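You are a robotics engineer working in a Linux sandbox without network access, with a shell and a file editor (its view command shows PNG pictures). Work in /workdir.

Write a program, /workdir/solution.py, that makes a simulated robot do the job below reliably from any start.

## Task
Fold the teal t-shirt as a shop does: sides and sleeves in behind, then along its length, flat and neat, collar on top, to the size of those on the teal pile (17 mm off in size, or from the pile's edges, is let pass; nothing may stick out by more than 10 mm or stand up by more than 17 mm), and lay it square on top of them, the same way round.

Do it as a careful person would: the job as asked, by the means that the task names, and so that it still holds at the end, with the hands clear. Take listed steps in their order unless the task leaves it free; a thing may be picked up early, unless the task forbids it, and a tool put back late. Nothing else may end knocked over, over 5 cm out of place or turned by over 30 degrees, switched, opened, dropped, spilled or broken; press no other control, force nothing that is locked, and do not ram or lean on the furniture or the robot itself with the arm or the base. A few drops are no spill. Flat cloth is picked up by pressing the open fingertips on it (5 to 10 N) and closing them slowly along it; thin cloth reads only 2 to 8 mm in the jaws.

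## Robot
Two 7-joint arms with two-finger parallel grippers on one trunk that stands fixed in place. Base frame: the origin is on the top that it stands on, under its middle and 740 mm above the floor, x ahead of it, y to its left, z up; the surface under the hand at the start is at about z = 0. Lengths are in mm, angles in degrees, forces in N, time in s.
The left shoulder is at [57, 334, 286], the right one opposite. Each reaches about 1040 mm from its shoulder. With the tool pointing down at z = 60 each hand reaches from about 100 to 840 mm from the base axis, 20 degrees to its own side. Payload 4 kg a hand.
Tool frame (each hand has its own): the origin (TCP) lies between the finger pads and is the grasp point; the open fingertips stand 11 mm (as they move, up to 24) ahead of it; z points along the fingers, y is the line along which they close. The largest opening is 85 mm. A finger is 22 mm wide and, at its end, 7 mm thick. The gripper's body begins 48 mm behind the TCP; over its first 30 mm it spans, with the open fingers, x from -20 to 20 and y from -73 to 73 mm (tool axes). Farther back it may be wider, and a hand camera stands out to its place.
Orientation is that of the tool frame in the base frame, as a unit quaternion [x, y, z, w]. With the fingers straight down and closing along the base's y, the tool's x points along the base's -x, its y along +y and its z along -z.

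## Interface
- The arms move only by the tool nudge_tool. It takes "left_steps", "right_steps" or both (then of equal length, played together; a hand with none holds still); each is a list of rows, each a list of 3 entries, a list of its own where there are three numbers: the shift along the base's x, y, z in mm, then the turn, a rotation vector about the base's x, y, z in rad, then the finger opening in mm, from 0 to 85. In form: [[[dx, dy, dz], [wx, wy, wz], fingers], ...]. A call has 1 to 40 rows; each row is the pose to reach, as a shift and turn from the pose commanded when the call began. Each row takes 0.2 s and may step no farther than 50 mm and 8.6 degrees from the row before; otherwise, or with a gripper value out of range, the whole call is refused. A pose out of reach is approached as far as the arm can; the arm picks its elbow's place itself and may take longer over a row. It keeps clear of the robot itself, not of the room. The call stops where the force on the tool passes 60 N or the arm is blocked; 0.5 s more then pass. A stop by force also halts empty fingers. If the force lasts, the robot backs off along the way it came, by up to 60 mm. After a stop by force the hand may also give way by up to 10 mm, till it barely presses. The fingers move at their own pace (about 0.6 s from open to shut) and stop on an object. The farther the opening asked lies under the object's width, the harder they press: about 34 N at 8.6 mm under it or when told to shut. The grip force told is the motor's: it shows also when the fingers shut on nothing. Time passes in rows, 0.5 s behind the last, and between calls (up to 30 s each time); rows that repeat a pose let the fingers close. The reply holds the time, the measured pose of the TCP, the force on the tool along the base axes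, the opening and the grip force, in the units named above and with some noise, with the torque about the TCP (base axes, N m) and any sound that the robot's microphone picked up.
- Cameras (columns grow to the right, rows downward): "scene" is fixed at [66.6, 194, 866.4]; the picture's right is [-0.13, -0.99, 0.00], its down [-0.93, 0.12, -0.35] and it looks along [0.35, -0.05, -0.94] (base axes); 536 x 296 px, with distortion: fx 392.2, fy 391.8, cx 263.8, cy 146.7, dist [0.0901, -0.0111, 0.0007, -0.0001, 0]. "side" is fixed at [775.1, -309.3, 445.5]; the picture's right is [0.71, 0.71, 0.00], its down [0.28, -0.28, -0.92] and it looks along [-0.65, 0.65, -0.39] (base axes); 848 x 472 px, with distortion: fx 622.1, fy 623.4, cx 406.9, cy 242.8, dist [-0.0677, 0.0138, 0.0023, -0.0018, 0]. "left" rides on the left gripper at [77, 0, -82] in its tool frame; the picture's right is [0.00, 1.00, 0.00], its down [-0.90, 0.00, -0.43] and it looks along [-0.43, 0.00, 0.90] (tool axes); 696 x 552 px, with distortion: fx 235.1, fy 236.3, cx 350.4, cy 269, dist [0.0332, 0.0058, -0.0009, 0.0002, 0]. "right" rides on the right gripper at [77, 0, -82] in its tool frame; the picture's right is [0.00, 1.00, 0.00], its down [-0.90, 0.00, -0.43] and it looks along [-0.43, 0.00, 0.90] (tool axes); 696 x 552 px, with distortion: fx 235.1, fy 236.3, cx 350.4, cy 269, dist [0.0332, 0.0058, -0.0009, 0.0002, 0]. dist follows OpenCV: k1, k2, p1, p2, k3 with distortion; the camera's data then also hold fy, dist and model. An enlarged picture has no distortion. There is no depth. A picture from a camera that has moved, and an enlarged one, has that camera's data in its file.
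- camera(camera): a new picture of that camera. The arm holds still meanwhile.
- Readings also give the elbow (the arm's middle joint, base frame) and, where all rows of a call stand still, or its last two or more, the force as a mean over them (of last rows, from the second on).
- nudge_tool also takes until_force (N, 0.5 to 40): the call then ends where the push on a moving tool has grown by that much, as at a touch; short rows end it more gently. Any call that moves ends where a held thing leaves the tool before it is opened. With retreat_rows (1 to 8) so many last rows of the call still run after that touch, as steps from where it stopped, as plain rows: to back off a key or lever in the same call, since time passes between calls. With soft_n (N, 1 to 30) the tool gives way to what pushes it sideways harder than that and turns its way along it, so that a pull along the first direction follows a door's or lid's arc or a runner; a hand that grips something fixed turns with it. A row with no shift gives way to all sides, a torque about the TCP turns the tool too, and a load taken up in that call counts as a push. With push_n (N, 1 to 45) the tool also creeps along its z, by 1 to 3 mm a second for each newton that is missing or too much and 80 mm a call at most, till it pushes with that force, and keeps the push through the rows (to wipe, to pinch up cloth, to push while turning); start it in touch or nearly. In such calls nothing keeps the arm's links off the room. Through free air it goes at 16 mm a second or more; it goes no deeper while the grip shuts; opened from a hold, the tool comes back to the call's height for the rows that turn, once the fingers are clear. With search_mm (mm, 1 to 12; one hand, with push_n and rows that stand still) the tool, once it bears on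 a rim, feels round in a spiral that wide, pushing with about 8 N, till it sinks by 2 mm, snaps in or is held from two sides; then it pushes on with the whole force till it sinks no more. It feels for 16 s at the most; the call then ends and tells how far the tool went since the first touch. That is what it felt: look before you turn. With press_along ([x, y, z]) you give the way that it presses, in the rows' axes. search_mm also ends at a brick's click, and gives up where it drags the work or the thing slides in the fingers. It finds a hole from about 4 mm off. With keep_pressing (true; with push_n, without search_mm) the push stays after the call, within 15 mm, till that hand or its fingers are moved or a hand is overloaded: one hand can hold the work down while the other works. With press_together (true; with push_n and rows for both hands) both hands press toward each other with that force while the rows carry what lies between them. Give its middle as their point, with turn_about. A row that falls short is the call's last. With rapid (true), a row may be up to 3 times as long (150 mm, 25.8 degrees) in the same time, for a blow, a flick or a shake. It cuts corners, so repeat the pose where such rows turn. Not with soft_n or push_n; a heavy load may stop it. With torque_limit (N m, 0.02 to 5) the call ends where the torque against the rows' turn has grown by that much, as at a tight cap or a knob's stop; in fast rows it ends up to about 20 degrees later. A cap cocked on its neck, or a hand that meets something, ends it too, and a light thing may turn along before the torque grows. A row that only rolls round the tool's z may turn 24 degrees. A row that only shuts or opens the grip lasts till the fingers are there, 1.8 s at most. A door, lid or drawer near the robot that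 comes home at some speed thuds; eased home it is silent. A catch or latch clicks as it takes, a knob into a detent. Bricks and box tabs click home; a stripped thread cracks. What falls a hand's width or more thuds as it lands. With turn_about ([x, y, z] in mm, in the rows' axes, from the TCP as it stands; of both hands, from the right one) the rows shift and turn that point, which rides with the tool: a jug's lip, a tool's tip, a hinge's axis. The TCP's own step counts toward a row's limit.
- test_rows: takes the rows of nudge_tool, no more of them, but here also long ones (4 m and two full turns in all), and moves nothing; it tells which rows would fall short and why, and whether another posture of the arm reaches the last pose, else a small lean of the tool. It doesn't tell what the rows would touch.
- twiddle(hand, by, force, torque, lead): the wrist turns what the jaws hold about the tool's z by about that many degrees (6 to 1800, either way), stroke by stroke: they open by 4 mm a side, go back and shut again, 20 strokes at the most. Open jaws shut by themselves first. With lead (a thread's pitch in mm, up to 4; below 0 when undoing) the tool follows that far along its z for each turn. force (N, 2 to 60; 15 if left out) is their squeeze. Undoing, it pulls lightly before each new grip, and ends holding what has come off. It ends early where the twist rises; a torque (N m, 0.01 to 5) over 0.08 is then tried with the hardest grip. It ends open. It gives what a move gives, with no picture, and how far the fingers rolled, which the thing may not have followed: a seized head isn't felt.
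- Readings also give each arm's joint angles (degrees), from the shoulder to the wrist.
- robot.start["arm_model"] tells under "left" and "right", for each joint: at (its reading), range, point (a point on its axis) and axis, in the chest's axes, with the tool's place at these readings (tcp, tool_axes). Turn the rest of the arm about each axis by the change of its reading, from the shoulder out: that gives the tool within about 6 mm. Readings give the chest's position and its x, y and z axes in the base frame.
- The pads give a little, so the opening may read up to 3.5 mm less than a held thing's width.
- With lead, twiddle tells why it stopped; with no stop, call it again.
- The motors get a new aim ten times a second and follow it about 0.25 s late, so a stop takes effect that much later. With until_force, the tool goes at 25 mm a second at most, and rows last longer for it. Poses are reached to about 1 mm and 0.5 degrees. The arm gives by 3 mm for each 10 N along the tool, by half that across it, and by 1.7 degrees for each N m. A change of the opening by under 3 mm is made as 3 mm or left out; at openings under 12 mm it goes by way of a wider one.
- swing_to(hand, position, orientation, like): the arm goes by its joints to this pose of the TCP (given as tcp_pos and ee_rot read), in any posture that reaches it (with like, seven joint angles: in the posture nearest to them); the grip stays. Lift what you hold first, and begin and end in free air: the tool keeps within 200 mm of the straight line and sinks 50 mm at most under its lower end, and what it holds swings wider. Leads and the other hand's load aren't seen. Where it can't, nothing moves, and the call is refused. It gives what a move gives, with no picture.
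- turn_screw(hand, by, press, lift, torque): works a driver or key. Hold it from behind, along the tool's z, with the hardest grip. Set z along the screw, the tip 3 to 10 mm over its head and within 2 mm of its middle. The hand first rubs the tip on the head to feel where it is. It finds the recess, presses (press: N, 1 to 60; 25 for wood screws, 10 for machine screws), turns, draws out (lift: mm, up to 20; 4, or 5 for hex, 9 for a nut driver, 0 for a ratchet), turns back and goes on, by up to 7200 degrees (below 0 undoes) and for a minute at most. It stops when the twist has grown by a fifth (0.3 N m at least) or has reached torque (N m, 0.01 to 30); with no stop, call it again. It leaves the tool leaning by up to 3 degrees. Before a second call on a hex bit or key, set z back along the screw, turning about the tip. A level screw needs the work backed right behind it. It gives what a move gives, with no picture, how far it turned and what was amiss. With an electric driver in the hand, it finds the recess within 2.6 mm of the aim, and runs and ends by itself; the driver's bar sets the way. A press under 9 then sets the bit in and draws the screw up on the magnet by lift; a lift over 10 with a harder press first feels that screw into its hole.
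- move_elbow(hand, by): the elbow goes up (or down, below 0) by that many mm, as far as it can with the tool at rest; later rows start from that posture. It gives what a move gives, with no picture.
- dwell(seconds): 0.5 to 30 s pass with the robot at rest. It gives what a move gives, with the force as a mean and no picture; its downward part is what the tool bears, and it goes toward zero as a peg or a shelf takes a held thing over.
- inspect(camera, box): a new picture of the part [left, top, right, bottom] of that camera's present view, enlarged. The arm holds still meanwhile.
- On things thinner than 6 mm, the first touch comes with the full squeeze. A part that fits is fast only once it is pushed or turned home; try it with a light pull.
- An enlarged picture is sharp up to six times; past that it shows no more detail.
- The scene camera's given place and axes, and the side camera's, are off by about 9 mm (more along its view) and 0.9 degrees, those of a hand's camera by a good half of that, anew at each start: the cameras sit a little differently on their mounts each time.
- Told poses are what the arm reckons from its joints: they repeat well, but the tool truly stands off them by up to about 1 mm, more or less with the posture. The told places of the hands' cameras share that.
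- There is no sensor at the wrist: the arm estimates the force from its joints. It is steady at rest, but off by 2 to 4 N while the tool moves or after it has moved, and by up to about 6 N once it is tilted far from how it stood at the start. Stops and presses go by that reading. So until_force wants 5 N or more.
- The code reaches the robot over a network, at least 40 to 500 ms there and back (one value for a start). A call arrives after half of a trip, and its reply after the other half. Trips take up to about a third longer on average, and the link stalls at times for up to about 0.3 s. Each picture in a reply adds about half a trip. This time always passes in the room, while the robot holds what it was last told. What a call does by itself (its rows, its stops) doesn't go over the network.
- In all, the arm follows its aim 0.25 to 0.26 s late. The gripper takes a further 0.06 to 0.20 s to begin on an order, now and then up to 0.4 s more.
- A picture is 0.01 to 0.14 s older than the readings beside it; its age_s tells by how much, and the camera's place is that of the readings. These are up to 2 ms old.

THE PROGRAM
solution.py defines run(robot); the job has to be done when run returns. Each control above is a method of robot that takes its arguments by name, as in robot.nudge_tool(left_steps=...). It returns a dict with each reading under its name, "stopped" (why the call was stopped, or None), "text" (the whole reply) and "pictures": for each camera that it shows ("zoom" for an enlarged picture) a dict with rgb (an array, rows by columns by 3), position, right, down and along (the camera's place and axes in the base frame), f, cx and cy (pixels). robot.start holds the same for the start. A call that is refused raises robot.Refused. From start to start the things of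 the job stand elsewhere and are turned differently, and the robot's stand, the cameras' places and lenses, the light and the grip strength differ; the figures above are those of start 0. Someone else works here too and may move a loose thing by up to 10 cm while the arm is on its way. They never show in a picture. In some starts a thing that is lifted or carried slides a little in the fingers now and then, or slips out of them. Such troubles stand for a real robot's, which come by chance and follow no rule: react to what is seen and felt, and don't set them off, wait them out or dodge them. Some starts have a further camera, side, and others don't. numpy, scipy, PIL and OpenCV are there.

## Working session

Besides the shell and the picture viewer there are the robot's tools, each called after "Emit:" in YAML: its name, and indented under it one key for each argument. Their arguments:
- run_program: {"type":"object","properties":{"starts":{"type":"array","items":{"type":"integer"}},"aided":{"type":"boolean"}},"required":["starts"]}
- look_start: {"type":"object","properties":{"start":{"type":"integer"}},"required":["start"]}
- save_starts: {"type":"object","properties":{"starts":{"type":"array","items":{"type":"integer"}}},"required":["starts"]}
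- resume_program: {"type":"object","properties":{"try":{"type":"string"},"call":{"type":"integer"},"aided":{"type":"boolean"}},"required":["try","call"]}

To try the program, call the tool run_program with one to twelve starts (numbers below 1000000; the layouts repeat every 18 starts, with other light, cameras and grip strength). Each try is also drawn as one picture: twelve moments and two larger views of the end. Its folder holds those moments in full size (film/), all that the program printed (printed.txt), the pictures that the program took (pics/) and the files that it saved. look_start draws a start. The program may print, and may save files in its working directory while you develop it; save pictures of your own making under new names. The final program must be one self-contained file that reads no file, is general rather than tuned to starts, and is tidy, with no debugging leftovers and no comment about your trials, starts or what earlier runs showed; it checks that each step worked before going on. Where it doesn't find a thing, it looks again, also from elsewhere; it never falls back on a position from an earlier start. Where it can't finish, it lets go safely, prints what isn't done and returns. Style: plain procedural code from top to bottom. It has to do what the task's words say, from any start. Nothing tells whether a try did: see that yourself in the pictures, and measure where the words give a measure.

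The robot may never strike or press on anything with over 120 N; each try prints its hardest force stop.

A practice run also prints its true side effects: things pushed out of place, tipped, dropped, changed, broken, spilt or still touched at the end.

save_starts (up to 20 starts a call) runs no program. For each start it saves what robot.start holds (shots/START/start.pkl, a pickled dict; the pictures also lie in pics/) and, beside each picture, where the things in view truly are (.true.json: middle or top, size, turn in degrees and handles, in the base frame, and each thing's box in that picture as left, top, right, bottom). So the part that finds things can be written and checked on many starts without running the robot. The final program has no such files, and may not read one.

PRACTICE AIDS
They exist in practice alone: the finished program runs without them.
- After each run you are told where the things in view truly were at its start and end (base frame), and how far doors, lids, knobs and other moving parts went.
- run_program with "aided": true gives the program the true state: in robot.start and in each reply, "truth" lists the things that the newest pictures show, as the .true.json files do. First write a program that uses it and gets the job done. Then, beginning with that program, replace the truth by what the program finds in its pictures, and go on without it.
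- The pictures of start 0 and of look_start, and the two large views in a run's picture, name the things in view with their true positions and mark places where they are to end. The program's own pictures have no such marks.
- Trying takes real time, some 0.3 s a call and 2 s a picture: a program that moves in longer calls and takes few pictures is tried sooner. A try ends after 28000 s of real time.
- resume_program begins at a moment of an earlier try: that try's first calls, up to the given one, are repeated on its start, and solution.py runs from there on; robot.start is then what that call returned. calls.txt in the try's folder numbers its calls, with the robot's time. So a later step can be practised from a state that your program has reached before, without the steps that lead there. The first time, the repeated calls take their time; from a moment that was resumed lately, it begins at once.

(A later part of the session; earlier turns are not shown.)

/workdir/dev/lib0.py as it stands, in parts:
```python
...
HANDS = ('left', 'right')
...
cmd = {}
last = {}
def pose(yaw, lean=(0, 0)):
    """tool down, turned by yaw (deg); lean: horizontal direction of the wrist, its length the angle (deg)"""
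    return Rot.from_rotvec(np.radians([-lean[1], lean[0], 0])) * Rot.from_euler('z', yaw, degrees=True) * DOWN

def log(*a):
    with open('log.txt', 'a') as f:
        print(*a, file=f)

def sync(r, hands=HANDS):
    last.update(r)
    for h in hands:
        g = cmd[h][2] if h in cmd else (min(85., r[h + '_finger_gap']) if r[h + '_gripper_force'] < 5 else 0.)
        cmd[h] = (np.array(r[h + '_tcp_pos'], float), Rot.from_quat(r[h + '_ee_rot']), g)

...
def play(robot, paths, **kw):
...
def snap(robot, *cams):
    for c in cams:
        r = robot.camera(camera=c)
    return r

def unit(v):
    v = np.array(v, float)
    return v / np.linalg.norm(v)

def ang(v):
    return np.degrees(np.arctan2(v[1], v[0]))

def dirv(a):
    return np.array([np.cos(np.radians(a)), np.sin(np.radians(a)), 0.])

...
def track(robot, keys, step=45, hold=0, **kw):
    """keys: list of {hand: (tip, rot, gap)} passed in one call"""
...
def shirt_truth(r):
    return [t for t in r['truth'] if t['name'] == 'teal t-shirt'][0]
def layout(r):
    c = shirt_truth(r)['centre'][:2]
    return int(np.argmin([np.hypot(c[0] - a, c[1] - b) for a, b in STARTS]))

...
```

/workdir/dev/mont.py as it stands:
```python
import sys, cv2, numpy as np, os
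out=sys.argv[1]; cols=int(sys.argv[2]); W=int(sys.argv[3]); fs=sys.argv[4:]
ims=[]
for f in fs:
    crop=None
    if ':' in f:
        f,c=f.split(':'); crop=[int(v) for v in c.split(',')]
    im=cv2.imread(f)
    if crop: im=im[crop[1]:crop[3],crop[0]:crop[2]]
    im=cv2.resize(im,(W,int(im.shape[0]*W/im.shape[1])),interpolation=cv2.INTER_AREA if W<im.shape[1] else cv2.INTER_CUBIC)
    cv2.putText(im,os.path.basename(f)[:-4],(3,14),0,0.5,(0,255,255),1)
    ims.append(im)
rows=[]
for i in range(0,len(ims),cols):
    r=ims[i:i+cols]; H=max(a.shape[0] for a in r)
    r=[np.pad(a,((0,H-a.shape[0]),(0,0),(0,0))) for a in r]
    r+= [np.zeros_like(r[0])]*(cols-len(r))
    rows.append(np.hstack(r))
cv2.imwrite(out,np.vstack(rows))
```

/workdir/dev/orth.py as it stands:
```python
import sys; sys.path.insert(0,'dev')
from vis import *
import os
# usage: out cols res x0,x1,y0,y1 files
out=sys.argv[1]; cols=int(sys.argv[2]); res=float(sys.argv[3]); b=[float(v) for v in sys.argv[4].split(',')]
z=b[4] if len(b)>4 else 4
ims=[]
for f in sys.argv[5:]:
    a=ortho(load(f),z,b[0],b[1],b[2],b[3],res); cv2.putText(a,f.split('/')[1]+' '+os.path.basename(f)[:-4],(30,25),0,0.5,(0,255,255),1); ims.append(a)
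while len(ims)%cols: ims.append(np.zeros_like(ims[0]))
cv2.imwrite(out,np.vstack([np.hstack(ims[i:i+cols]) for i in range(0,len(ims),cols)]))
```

View /tmp/a.png

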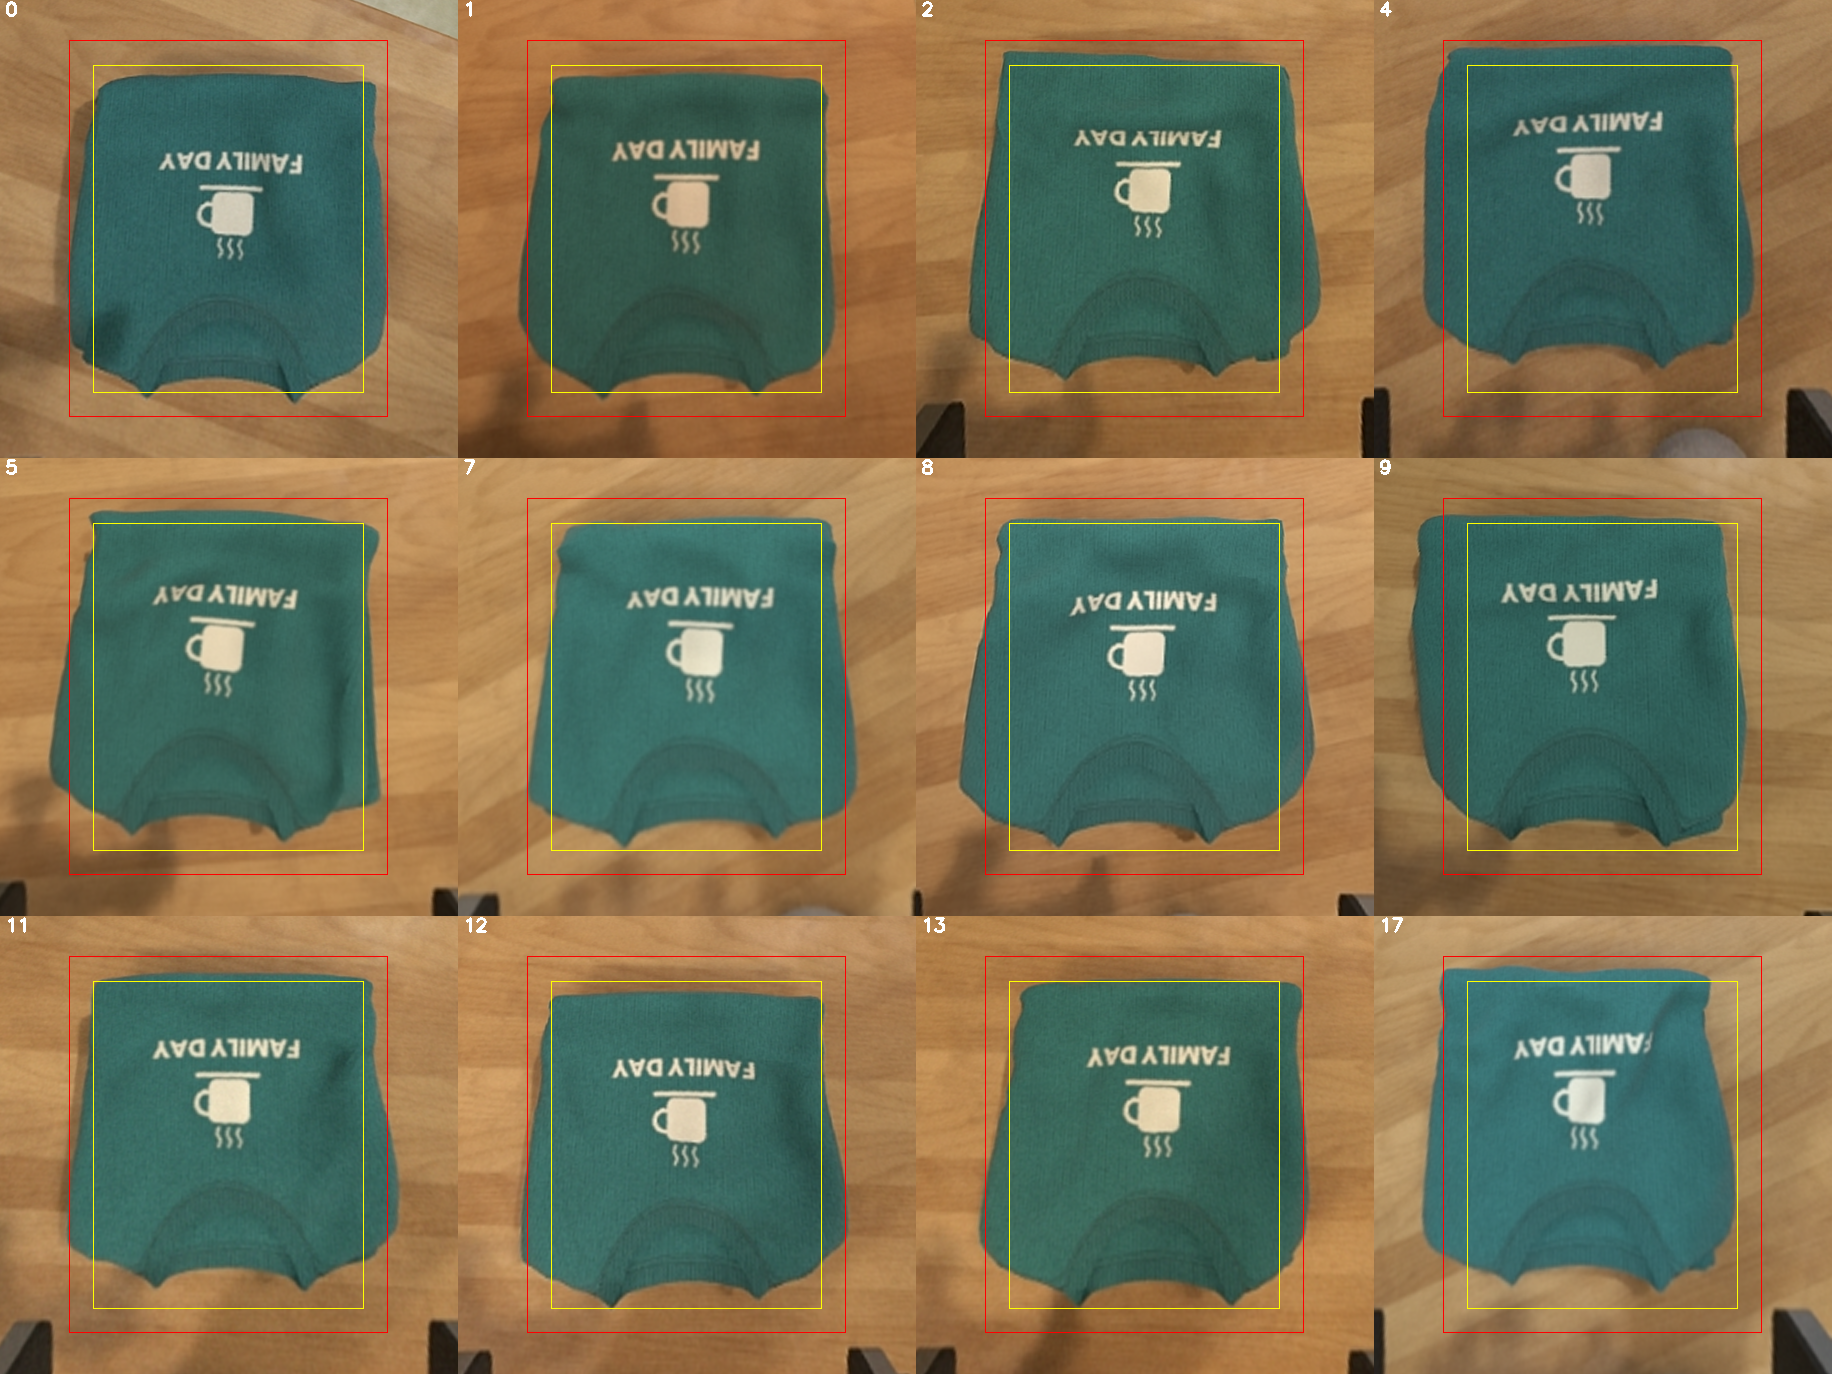

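```bash
cd /workdir; python3 dev/mont.py /tmp/b.png 3 640 $(for s in 0 1 7 8 9 13; do ls runs/007_start$s/pics/*_side.png 2>/dev/null | tail -1; done); python3 dev/orth.py /tmp/c.png 6 1.2 100,640,-80,280 $(for s in 0 1 2 4 5 7 8 9 11 12 13 17; do ls runs/007_start$s/pics/*_left.png | tail -1; done)
```

```text
(no output)
```

View /tmp/b.png

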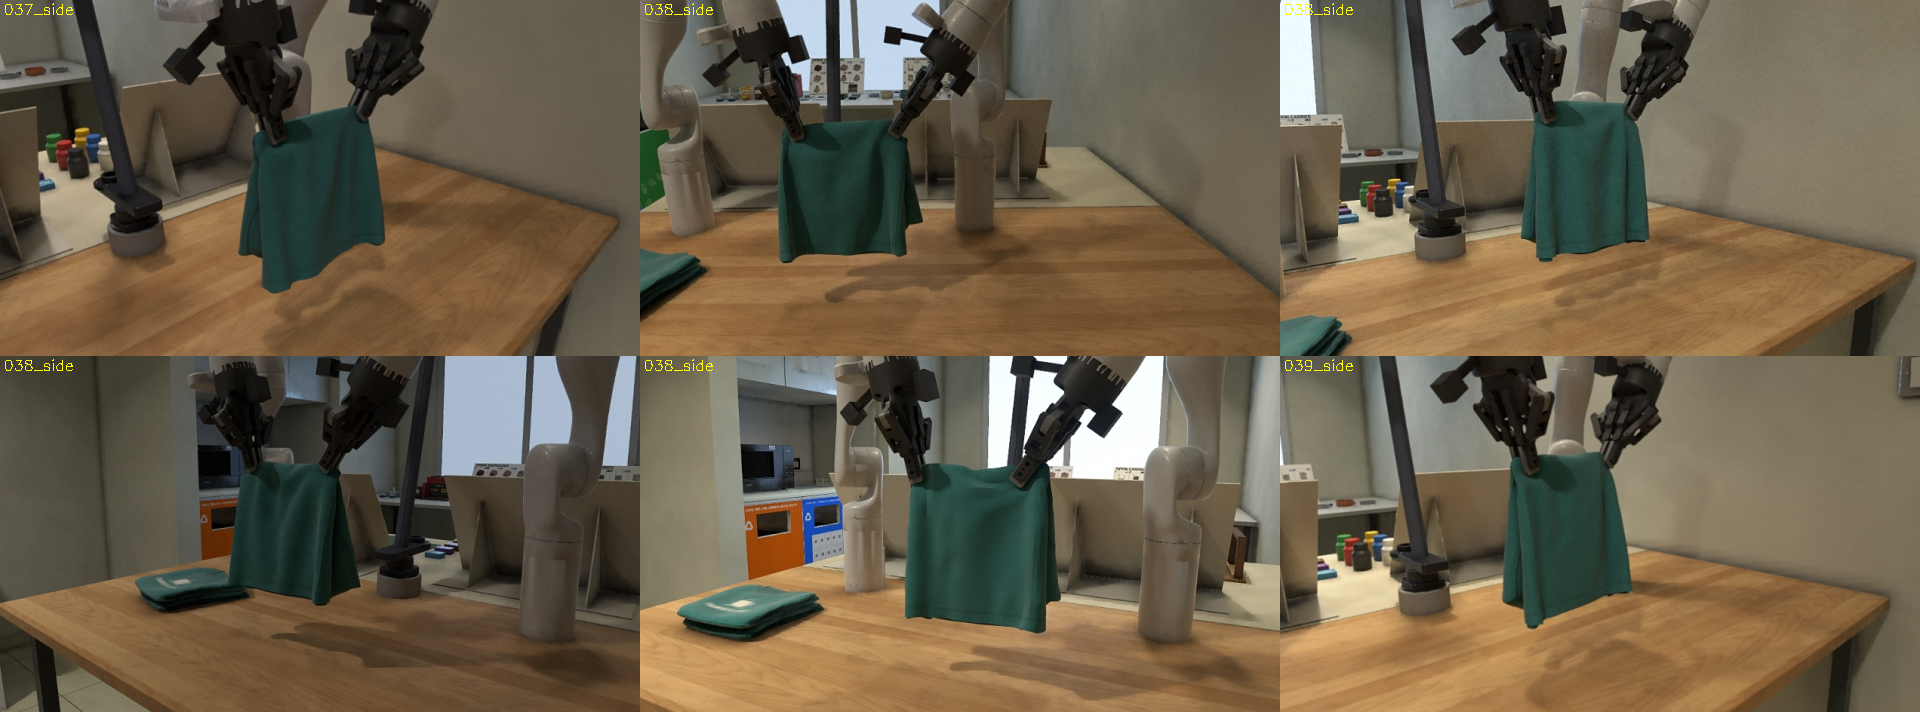

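View /tmp/c.png

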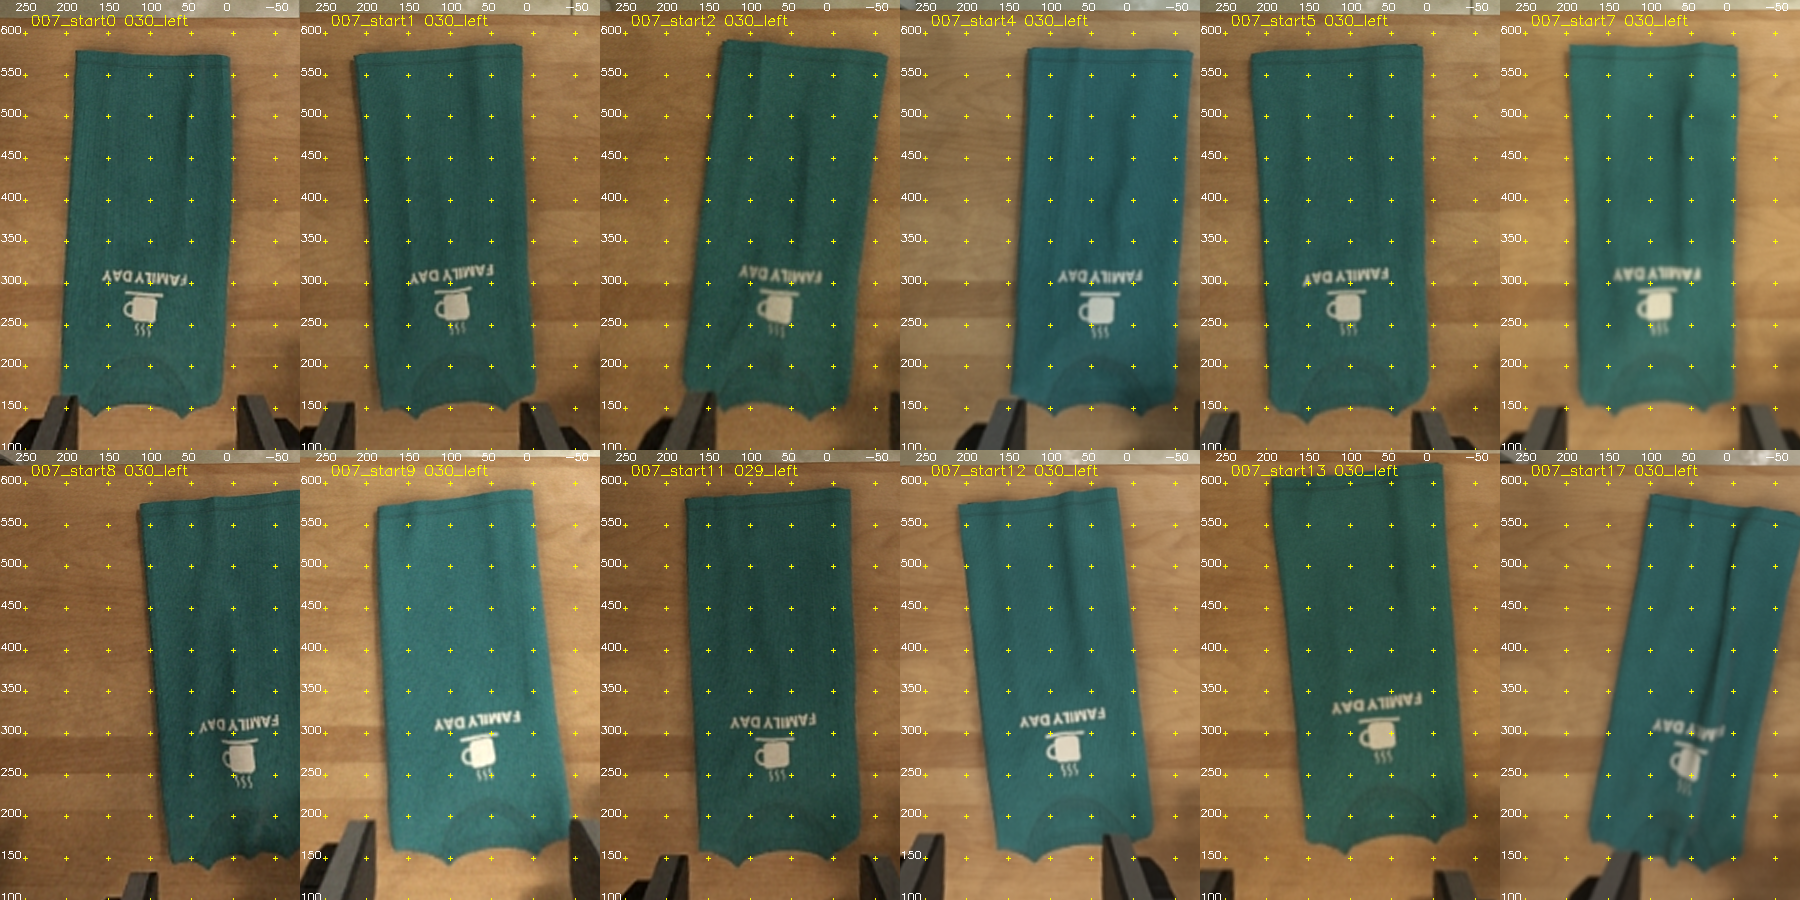

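```bash
cd /workdir; python3 dev/mont.py /tmp/b.png 3 640 $(for s in 1 7 9; do ls runs/007_start$s/pics/*_side.png | tail -2 | head -1; done | sed 's/$/:150,80,700,440/') $(for s in 1 7 9; do ls runs/007_start$s/pics/*_right.png | tail -4 | head -1; done) $(for s in 1 7 9; do ls runs/007_start$s/pics/*_right.png | tail -1; done | sed 's/$/:170,170,530,380/')
```

```text
(no output)
```

View /tmp/b.png

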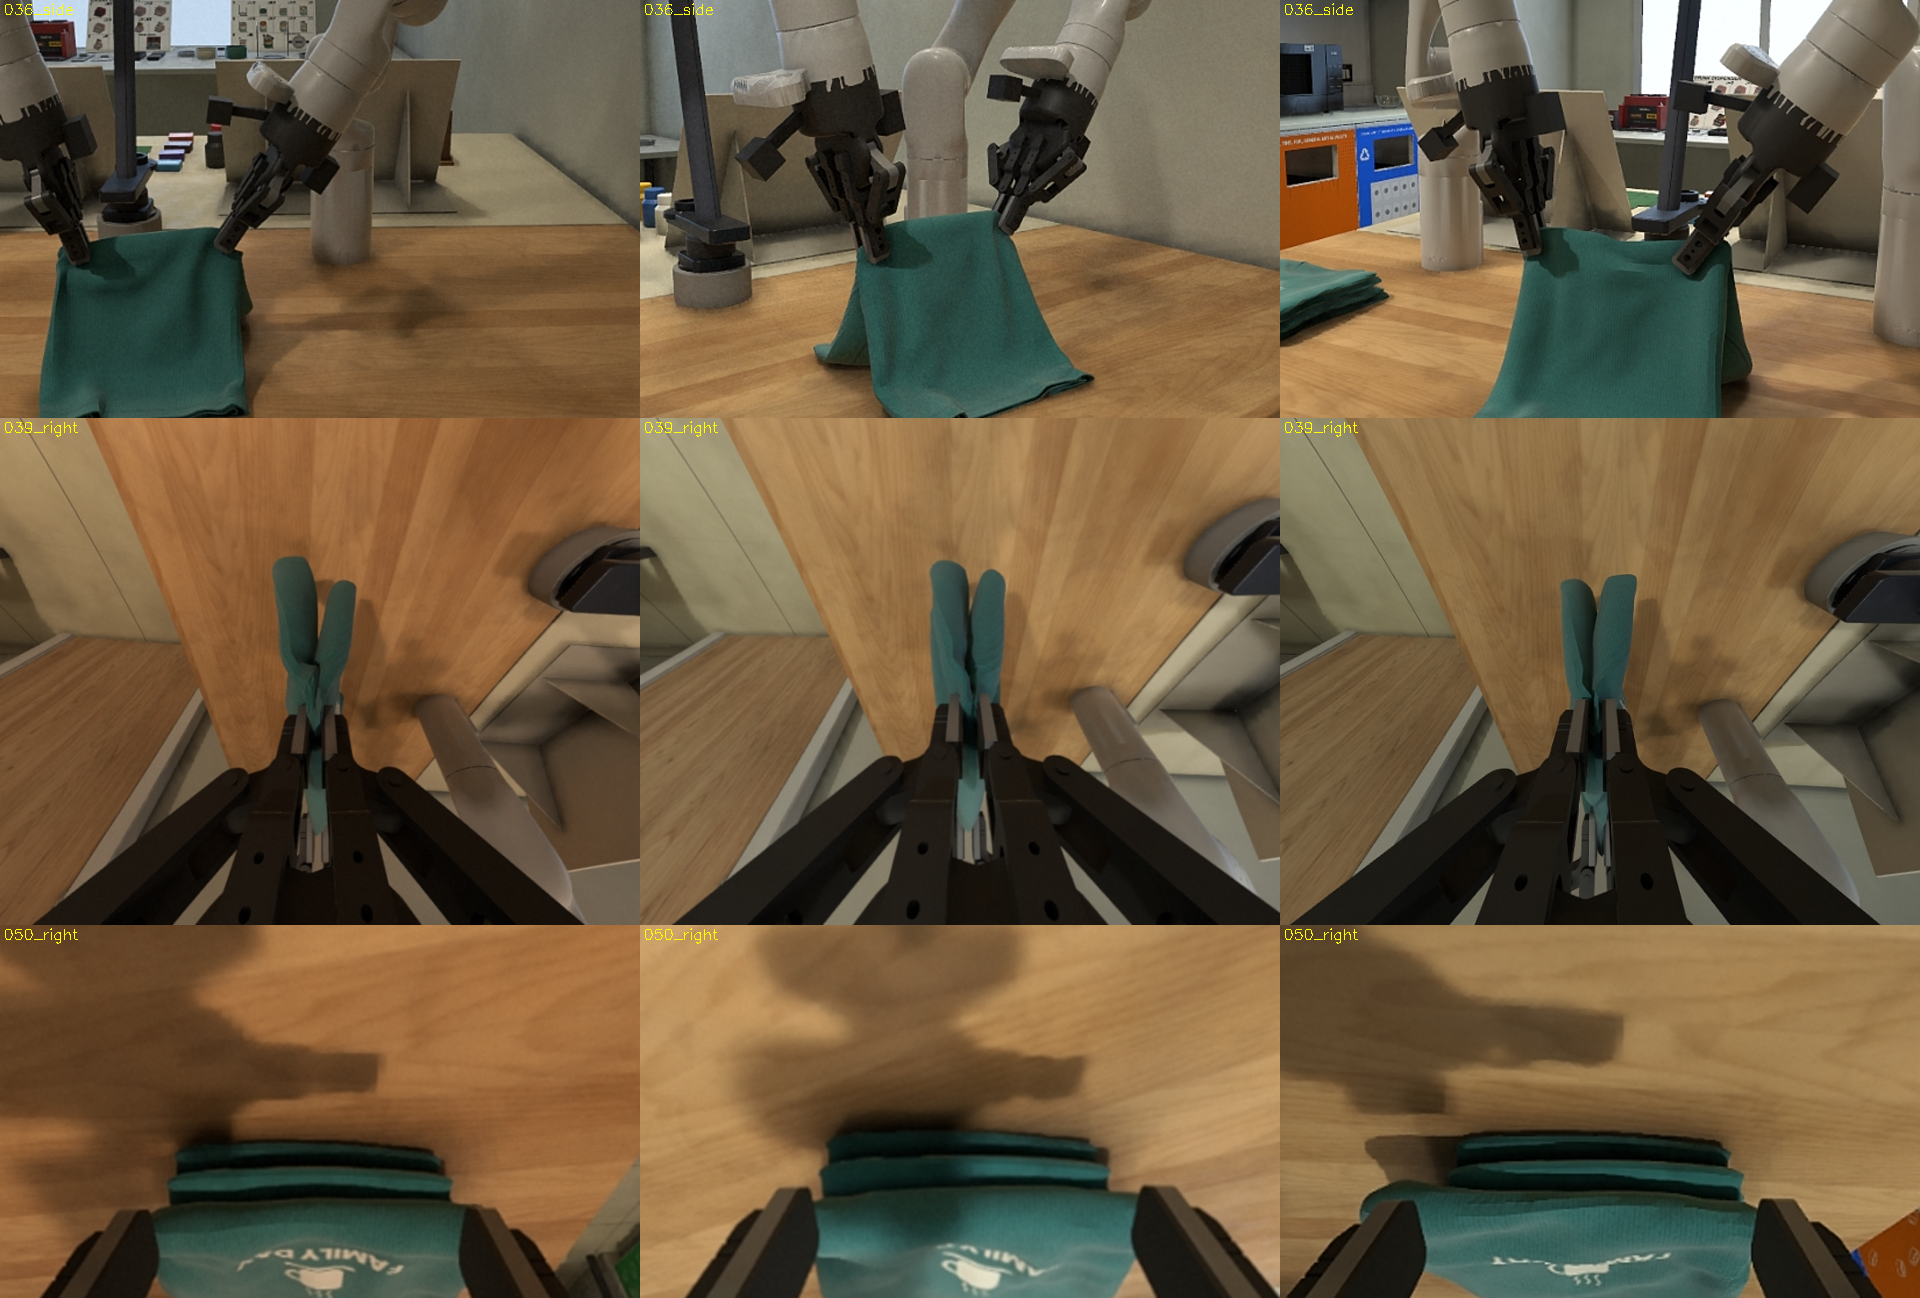

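```bash
cd /workdir; cat > dev/e7.py <<'E'
def run(robot):
    sync(robot.start)
    t0=time.time()
    k=layout(robot.start)
    V=dict(gap=44,taut=12,d1=20,d2=14,Hh=90,Hs=90,g3=62,F3=9,half=70,t3=4,U=(35,15),dU=0,slack=0,step=36,s3=36)
    V.update({0:{},1:dict(half=55,U=(40,20)),2:dict(half=42,U=(42,25)),3:dict(half=68,U=(25,12),dU=20),4:dict(half=68,U=(42,28),dU=-15),5:dict(Hh=96,Hs=82),
       6:dict(Hh=86,Hs=86,half=66,g3=80,t3=8),7:dict(slack=14),8:dict(half=78,g3=70),9:dict(half=55,U=(32,15),dU=15),10:dict(t3=14,g3=70,s3=48),11:dict(Hh=82,Hs=82,half=62,U=(38,18))}[k])
    log(V)
    T=shirt_truth(robot.start); c=np.array(T['own_corners']); c[:,2]=0
    hem=(c[0]+c[1])/2; v=unit(c[1]-c[0]); u=np.cross(v,Z); a=ang(u)
    pile=max([t for t in robot.start['truth'] if t['name'].startswith('folded')],key=lambda t:t['centre'][2])
    g=V['gap']; hp=g/2-3
    def rel(P,o,u): 
        P=np.array(P); return np.round(np.c_[(P-o)@u,(P-o)@np.cross(Z,u),P[:,2]]).astype(int).tolist()
    def look():
        r=track(robot,[dict(left=([400,hem[1],370],pose(180),g),right=([330,-280,250],pose(-180),g))])
        r=snap(robot,'left'); T=shirt_truth(r); log('LOOK',rel(T['own_corners']+[T['neck']],hem,u),T['top_z'],T['lies_open'],round(time.time()-t0)); return T
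    r=robot.swing_to(hand='right',position=[400,-330,350],orientation=list(pose(180).as_quat()),like=[10,15,0,100,0,70,-80]); sync(r)
    r=robot.swing_to(hand='left',position=[400,100,390],orientation=list(pose(180).as_quat()),like=[0,25,-10,90,5,70,-20]); sync(r)
    log(r['left_joint angles'],r['right_joint angles'])
    snap(robot,'left','right')
    track(robot,[dict(left=([370,60,370],pose(90),85),right=([370,-380,280],pose(90),85))]); snap(robot,'left','right')
    track(robot,[dict(left=([480,200,250],pose(135),85),right=([450,-250,220],pose(135),85))]); snap(robot,'left','right')
    track(robot,[dict(left=([450,350,300],pose(180),85),right=([400,0,340],pose(180),85))]); snap(robot,'right')
    log(last['left_joint angles'],last['right_joint angles'])
    track(robot,[dict(left=([480,200,230],pose(180),85),right=([300,-120,200],pose(180),85))])
    for side in (-1,1):
        out=side*v
        d=V['d1'] if side<0 else V['d2']
        shift=np.zeros(3)
        if side<0:
            shift=np.array([np.clip(590-hem[0],-30,50),min(0,95-(hem[1]+T['neck'][1])/2+d),0])
        def key(s,z,gap,taut=0,f=0,**kw):
            base=hem+out*s+z*Z+shift*f
            return dict(left=(base+out*V['Hh']-u*(20-taut/2),pose(180+a),gap),right=(base+out*V['Hs']-u*(404+taut/2),pose(180+a),gap),**kw)
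        t=V['taut']; q=(252-V['Hs'])/153
        r=track(robot,[key(0,70,g)]); snap(robot,'left','right')
        r=track(robot,[key(0,8,g),key(0,-2,g,n=2)])
        play(robot,{h:[(cmd[h][0],cmd[h][1],gg) for gg in [g,g/2,0]] for h in HANDS},push_n=8)
        r=track(robot,[key(0,15,0),key(-70*q,100*q,0,t,.4),key(-168*q,181*q-hp,0,t,1)],hold=1)
        log('GRIP',last['left_finger_gap'],last['right_finger_gap'])
        e=d-hp
        P=[(-160*q,154*q-hp),(-125*q,129*q-hp),(e-101*q,83*q-hp),(e-39*q,55*q-hp),(e,8)]
        r=track(robot,[key(s,z,0,t,1) for s,z in P],step=V['step'])
        track(robot,[key(e,10,g,t,1,n=2),key(e+5,45,g,t,1,n=2),key(e+5,120,g,t,1)])
        hem=hem+out*d+shift
        T=look()
        neck=np.array(T['neck'])*[1,1,0]
        if side<0:
            c1=np.array(T['own_corners'][1])*[1,1,0]
            a=ang(c1-neck)-np.degrees(np.arctan2(166.5,435)); u=dirv(a); v=dirv(a+90); hem=c1-166.5*v
        else:
            hem=hem+v*((neck-hem)@v)
    S={'left':1,'right':-1}
    def key(mid,a,z,Vt,gap,half,dU=0,**kw):
        u=dirv(a); v=dirv(a+90); U=np.array(V['U'])+dU
        return dict({h:(mid+S[h]*(half-10)*v+(z+11*np.sin(np.radians(U[i])))*Z,Rot.from_rotvec(np.radians(Vt[i])*v)*pose(a+90,S[h]*U[i]*v[:2]),gap) for i,h in enumerate(HANDS)},**kw)
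    mid=hem-u*212; g=V['g3']; H=V['half']+6; hp=g/2-4; O=(0,0); dU=V['dU']
    H2=H+V['t3']/2-hp*.6*np.radians(dU); H3=H2-V['slack']/2
    r=track(robot,[key(mid,a,150,O,g,130),key(mid,a,70,O,g,H)]); snap(robot,'left','right')
    r=track(robot,[key(mid,a,12,O,g,H),key(mid,a,3-(g/52)**2*3,O,g,H,n=2)])
    play(robot,{h:[(cmd[h][0],cmd[h][1],gg) for gg in [g,g/2,0]] for h in HANDS},push_n=V['F3'],press_along=[0,0,-1])
    r=track(robot,[key(mid,a,20,O,0,H),key(mid,a,130,O,0,H3,dU),key(mid,a,300-hp,O,0,H3,dU)],step=V['s3'],hold=1)
    log('GRIP',last['left_finger_gap'],last['right_finger_gap'])
    snap(robot,'side','right')
    b=pile['yaw']-90; pu=dirv(b); pc=np.array(pile['centre'])*[1,1,0]; far=pc+pu*116
    r=track(robot,[key(far-pu*250,b,300-hp,(25,35),0,H3,dU),key(far-pu*250,b,240-hp,(25,35),0,H3,dU)],step=40)
    r=track(robot,[key(far-pu*175,b,230-hp,(20,32),0,H3,dU),key(far-pu*90,b,160-hp,(10,26),0,H3,dU),key(far-pu*hp,b,60,(0,20),0,H+V['t3']/2)],step=V['s3'])
    H2=H+V['t3']/2
    r=track(robot,[key(far-pu*hp,b,64,(0,20),44,H2,n=2),key(far-pu*(hp-10),b,100,(0,20),44,H2,n=2),key(far-pu*40,b,200,O,44,120)])
    track(robot,[dict(left=([430,100,300],pose(90),85),right=(pc+pu*100+[0,0,130],pose(180+b),85))]); snap(robot,'right')
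    track(robot,[dict(right=(pc+pu*50+[0,0,130],pose(180+b),85))]); snap(robot,'right')
    track(robot,[dict(right=(pc+pu*5+[0,0,250],pose(180+b),85))])
    r=snap(robot,'right','scene')
    T=shirt_truth(r); log('END',rel(T['own_corners']+[T['neck']],pc,pu),rel(T['corners'],pc,pu),T['top_z'],T['lies_open'],round(time.time()-t0))
    track(robot,[dict(right=(pc+pu*5+[0,0,200],pose(180+b),85))]); snap(robot,'right')
E
cat dev/lib0.py dev/e7.py > solution.py; python3 -c "import ast;ast.parse(open('solution.py').read())"
```

```text
(no output)
```

Emit:
run_program:
  starts: [180,181,182,183,184,185,186,187,188,189,190,191]
  aided: true

```text
start 180: the program ran to its end; ended at 107 s after 53 calls; force stops 0; side effects: none; picture: runs/008_start180/film.png
truly, at the start (base frame, mm): teal t-shirt middle [371.0, 119.0, 2.0], its own corners (two of the hem, then the upper outer ends) [[597.0, -55.0, 2.0], [608.0, 278.0, 2.0], [264.0, 375.0, 3.0], [248.0, -129.0, 3.0]], the middle of its top edge [168.0, 126.0, 2.0], 100% lying open; folded teal t-shirt middle [419.0, -300.0, 31.0], turned 110.0 degrees; folded teal t-shirt middle [406.0, -299.0, 10.0], turned 107.0 degrees
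truly, at the end (base frame, mm): teal t-shirt middle [429.0, -293.0, 52.0], its own corners (two of the hem, then the upper outer ends) [[340.0, -353.0, 56.0], [315.0, -283.0, 49.0], [352.0, -313.0, 47.0], [371.0, -322.0, 48.0]], the middle of its top edge [334.0, -334.0, 53.0], 30% lying open; folded teal t-shirt middle [419.0, -300.0, 31.0], turned 110.0 degrees; folded teal t-shirt middle [406.0, -299.0, 10.0], turned 107.0 degrees

start 181: the program ran to its end; ended at 111 s after 53 calls; force stops 0; side effects: none; picture: runs/008_start181/film.png
truly, at the start (base frame, mm): teal t-shirt middle [301.0, 131.0, 2.0], its own corners (two of the hem, then the upper outer ends) [[541.0, -24.0, 2.0], [524.0, 309.0, 2.0], [174.0, 377.0, 3.0], [199.0, -127.0, 3.0]], the middle of its top edge [98.0, 120.0, 2.0], 100% lying open; folded teal t-shirt middle [351.0, -311.0, 31.0], turned 80.0 degrees; folded teal t-shirt middle [343.0, -297.0, 10.0], turned 77.0 degrees
truly, at the end (base frame, mm): teal t-shirt middle [366.0, -311.0, 54.0], its own corners (two of the hem, then the upper outer ends) [[251.0, -340.0, 53.0], [282.0, -253.0, 52.0], [304.0, -343.0, 54.0], [325.0, -254.0, 51.0]], the middle of its top edge [258.0, -297.0, 48.0], 27% lying open; folded teal t-shirt middle [351.0, -311.0, 31.0], turned 80.0 degrees; folded teal t-shirt middle [343.0, -297.0, 10.0], turned 77.0 degrees

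start 182: the program ran to its end; ended at 117 s after 53 calls; force stops 0; side effects: none; picture: runs/008_start182/film.png
truly, at the start (base frame, mm): teal t-shirt middle [339.0, 79.0, 2.0], its own corners (two of the hem, then the upper outer ends) [[542.0, -121.0, 2.0], [593.0, 208.0, 2.0], [265.0, 346.0, 3.0], [187.0, -153.0, 3.0]], the middle of its top edge [139.0, 110.0, 2.0], 100% lying open; folded teal t-shirt middle [335.0, -401.0, 31.0], turned 86.0 degrees; folded teal t-shirt middle [326.0, -388.0, 10.0], turned 83.0 degrees
truly, at the end (base frame, mm): teal t-shirt middle [349.0, -398.0, 53.0], its own corners (two of the hem, then the upper outer ends) [[235.0, -438.0, 46.0], [260.0, -341.0, 52.0], [287.0, -430.0, 53.0], [302.0, -383.0, 46.0]], the middle of its top edge [238.0, -386.0, 45.0], 28% lying open; folded teal t-shirt middle [335.0, -401.0, 31.0], turned 86.0 degrees; folded teal t-shirt middle [326.0, -388.0, 10.0], turned 83.0 degrees

start 183: the program ran to its end; ended at 108 s after 53 calls; force stops 0; side effects: none; picture: runs/008_start183/film.png
truly, at the start (base frame, mm): teal t-shirt middle [387.0, 34.0, 2.0], its own corners (two of the hem, then the upper outer ends) [[614.0, -139.0, 2.0], [623.0, 194.0, 2.0], [279.0, 289.0, 3.0], [266.0, -215.0, 3.0]], the middle of its top edge [184.0, 39.0, 2.0], 100% lying open; folded teal t-shirt middle [342.0, -345.0, 31.0], turned 117.0 degrees; folded teal t-shirt middle [330.0, -340.0, 10.0], turned 115.0 degrees
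truly, at the end (base frame, mm): teal t-shirt middle [350.0, -330.0, 54.0], its own corners (two of the hem, then the upper outer ends) [[269.0, -425.0, 49.0], [244.0, -350.0, 46.0], [305.0, -397.0, 57.0], [297.0, -311.0, 53.0]], the middle of its top edge [261.0, -387.0, 47.0], 27% lying open; folded teal t-shirt middle [342.0, -345.0, 31.0], turned 117.0 degrees; folded teal t-shirt middle [330.0, -340.0, 10.0], turned 115.0 degrees

start 184: the program ran to its end; ended at 107 s after 53 calls; force stops 0; side effects: none; picture: runs/008_start184/film.png
truly, at the start (base frame, mm): teal t-shirt middle [322.0, 60.0, 2.0], its own corners (two of the hem, then the upper outer ends) [[537.0, -128.0, 2.0], [568.0, 204.0, 2.0], [231.0, 322.0, 3.0], [184.0, -181.0, 3.0]], the middle of its top edge [120.0, 79.0, 2.0], 100% lying open; folded teal t-shirt middle [313.0, -357.0, 31.0], turned 65.0 degrees; folded teal t-shirt middle [308.0, -351.0, 10.0], turned 62.0 degrees
truly, at the end (base frame, mm): teal t-shirt middle [334.0, -345.0, 52.0], its own corners (two of the hem, then the upper outer ends) [[187.0, -371.0, 57.0], [283.0, -233.0, 48.0], [274.0, -294.0, 49.0], [292.0, -305.0, 46.0]], the middle of its top edge [237.0, -310.0, 50.0], 30% lying open; folded teal t-shirt middle [313.0, -357.0, 31.0], turned 65.0 degrees; folded teal t-shirt middle [308.0, -351.0, 10.0], turned 62.0 degrees

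start 185: the program ran to its end; ended at 108 s after 53 calls; force stops 0; side effects: none; picture: runs/008_start185/film.png
truly, at the start (base frame, mm): teal t-shirt middle [324.0, 143.0, 2.0], its own corners (two of the hem, then the upper outer ends) [[560.0, -17.0, 2.0], [550.0, 316.0, 2.0], [202.0, 391.0, 3.0], [219.0, -113.0, 2.0]], the middle of its top edge [121.0, 136.0, 2.0], 100% lying open; folded teal t-shirt middle [417.0, -292.0, 31.0], turned 85.0 degrees; folded teal t-shirt middle [408.0, -279.0, 10.0], turned 82.0 degrees
truly, at the end (base frame, mm): teal t-shirt middle [430.0, -302.0, 53.0], its own corners (two of the hem, then the upper outer ends) [[319.0, -375.0, 56.0], [328.0, -233.0, 53.0], [376.0, -343.0, 61.0], [380.0, -274.0, 47.0]], the middle of its top edge [321.0, -286.0, 47.0], 28% lying open; folded teal t-shirt middle [417.0, -292.0, 31.0], turned 85.0 degrees; folded teal t-shirt middle [408.0, -279.0, 10.0], turned 82.0 degrees

start 186: the program ran to its end; ended at 111 s after 53 calls; force stops 0; side effects: none; picture: runs/008_start186/film.png
truly, at the start (base frame, mm): teal t-shirt middle [320.0, 54.0, 2.0], its own corners (two of the hem, then the upper outer ends) [[568.0, -87.0, 2.0], [533.0, 244.0, 2.0], [179.0, 293.0, 3.0], [235.0, -208.0, 2.0]], the middle of its top edge [118.0, 33.0, 2.0], 100% lying open; folded teal t-shirt middle [312.0, -365.0, 31.0], turned 117.0 degrees; folded teal t-shirt middle [300.0, -360.0, 10.0], turned 114.0 degrees
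truly, at the end (base frame, mm): teal t-shirt middle [317.0, -350.0, 54.0], its own corners (two of the hem, then the upper outer ends) [[236.0, -454.0, 54.0], [205.0, -354.0, 51.0], [296.0, -414.0, 56.0], [265.0, -360.0, 48.0]], the middle of its top edge [222.0, -404.0, 51.0], 27% lying open; folded teal t-shirt middle [312.0, -365.0, 31.0], turned 117.0 degrees

start 187: the program ran to its end; ended at 102 s after 53 calls; force stops 0; side effects: none; picture: runs/008_start187/film.png
truly, at the start (base frame, mm): teal t-shirt middle [352.0, 103.0, 2.0], its own corners (two of the hem, then the upper outer ends) [[584.0, -62.0, 2.0], [582.0, 271.0, 2.0], [236.0, 354.0, 3.0], [238.0, -150.0, 3.0]], the middle of its top edge [149.0, 102.0, 2.0], 100% lying open; folded teal t-shirt middle [321.0, -362.0, 31.0], turned 61.0 degrees; folded teal t-shirt middle [318.0, -355.0, 10.0], turned 58.0 degrees
truly, at the end (base frame, mm): teal t-shirt middle [333.0, -366.0, 54.0], its own corners (two of the hem, then the upper outer ends) [[218.0, -363.0, 46.0], [271.0, -283.0, 52.0], [256.0, -345.0, 48.0], [299.0, -316.0, 48.0]], the middle of its top edge [231.0, -325.0, 45.0], 28% lying open; folded teal t-shirt middle [321.0, -362.0, 31.0], turned 61.0 degrees; folded teal t-shirt middle [318.0, -355.0, 10.0], turned 58.0 degrees

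start 188: the program ran to its end; ended at 96 s after 53 calls; force stops 0; side effects: none; picture: runs/008_start188/film.png
truly, at the start (base frame, mm): teal t-shirt middle [342.0, 27.0, 2.0], its own corners (two of the hem, then the upper outer ends) [[579.0, -131.0, 2.0], [567.0, 201.0, 2.0], [218.0, 275.0, 3.0], [234.0, -226.0, 4.0]], the middle of its top edge [139.0, 19.0, 2.0], 100% lying open; folded teal t-shirt middle [312.0, -354.0, 31.0], turned 76.0 degrees; folded teal t-shirt middle [304.0, -342.0, 10.0], turned 74.0 degrees
truly, at the end (base frame, mm): teal t-shirt middle [312.0, -353.0, 53.0], its own corners (two of the hem, then the upper outer ends) [[197.0, -396.0, 46.0], [235.0, -253.0, 50.0], [228.0, -332.0, 48.0], [263.0, -314.0, 47.0]], the middle of its top edge [202.0, -350.0, 44.0], 30% lying open; folded teal t-shirt middle [312.0, -354.0, 31.0], turned 76.0 degrees; folded teal t-shirt middle [304.0, -342.0, 10.0], turned 74.0 degrees

start 189: the program ran to its end; ended at 114 s after 53 calls; force stops 0; side effects: none; picture: runs/008_start189/film.png
truly, at the start (base frame, mm): teal t-shirt middle [299.0, 94.0, 2.0], its own corners (two of the hem, then the upper outer ends) [[538.0, -62.0, 2.0], [522.0, 271.0, 2.0], [173.0, 340.0, 3.0], [196.0, -164.0, 3.0]], the middle of its top edge [96.0, 84.0, 2.0], 100% lying open; folded teal t-shirt middle [338.0, -391.0, 31.0], turned 95.0 degrees; folded teal t-shirt middle [325.0, -388.0, 10.0], turned 93.0 degrees
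truly, at the end (base frame, mm): teal t-shirt middle [356.0, -380.0, 55.0], its own corners (two of the hem, then the upper outer ends) [[242.0, -417.0, 47.0], [257.0, -369.0, 61.0], [316.0, -435.0, 57.0], [318.0, -367.0, 51.0]], the middle of its top edge [249.0, -397.0, 53.0], 26% lying open; folded teal t-shirt middle [338.0, -391.0, 31.0], turned 95.0 degrees; folded teal t-shirt middle [325.0, -388.0, 10.0], turned 93.0 degrees

start 190: the program crashed; ended at 0 s after 0 calls; force stops 0; side effects: none; picture: runs/008_start190/film.png
truly, at the start (base frame, mm): teal t-shirt middle [301.0, 80.0, 2.0], its own corners (two of the hem, then the upper outer ends) [[515.0, -108.0, 2.0], [547.0, 223.0, 2.0], [211.0, 342.0, 3.0], [163.0, -161.0, 3.0]], the middle of its top edge [99.0, 99.0, 2.0], 100% lying open
truly, at the end (base frame, mm): teal t-shirt middle [301.0, 80.0, 2.0], its own corners (two of the hem, then the upper outer ends) [[515.0, -108.0, 2.0], [547.0, 223.0, 2.0], [211.0, 342.0, 3.0], [163.0, -161.0, 3.0]], the middle of its top edge [99.0, 99.0, 2.0], 100% lying open
Traceback (most recent call last):
  File "solution.py", line 129, in run
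    pile=max([t for t in robot.start['truth'] if t['name'].startswith('folded')],key=lambda t:t['centre'][2])
ValueError: max() iterable argument is empty

start 191: the program ran to its end; ended at 102 s after 53 calls; force stops 0; side effects: none; picture: runs/008_start191/film.png
truly, at the start (base frame, mm): teal t-shirt middle [370.0, 96.0, 2.0], its own corners (two of the hem, then the upper outer ends) [[611.0, -57.0, 2.0], [592.0, 276.0, 2.0], [241.0, 342.0, 3.0], [270.0, -162.0, 3.0]], the middle of its top edge [167.0, 85.0, 2.0], 100% lying open; folded teal t-shirt middle [342.0, -350.0, 31.0], turned 94.0 degrees; folded teal t-shirt middle [328.0, -345.0, 10.0], turned 91.0 degrees
truly, at the end (base frame, mm): teal t-shirt middle [359.0, -363.0, 53.0], its own corners (two of the hem, then the upper outer ends) [[257.0, -445.0, 51.0], [245.0, -327.0, 52.0], [305.0, -397.0, 53.0], [337.0, -406.0, 71.0]], the middle of its top edge [250.0, -349.0, 51.0], 28% lying open; folded teal t-shirt middle [342.0, -350.0, 31.0], turned 94.0 degrees; folded teal t-shirt middle [328.0, -345.0, 10.0], turned 91.0 degrees
```

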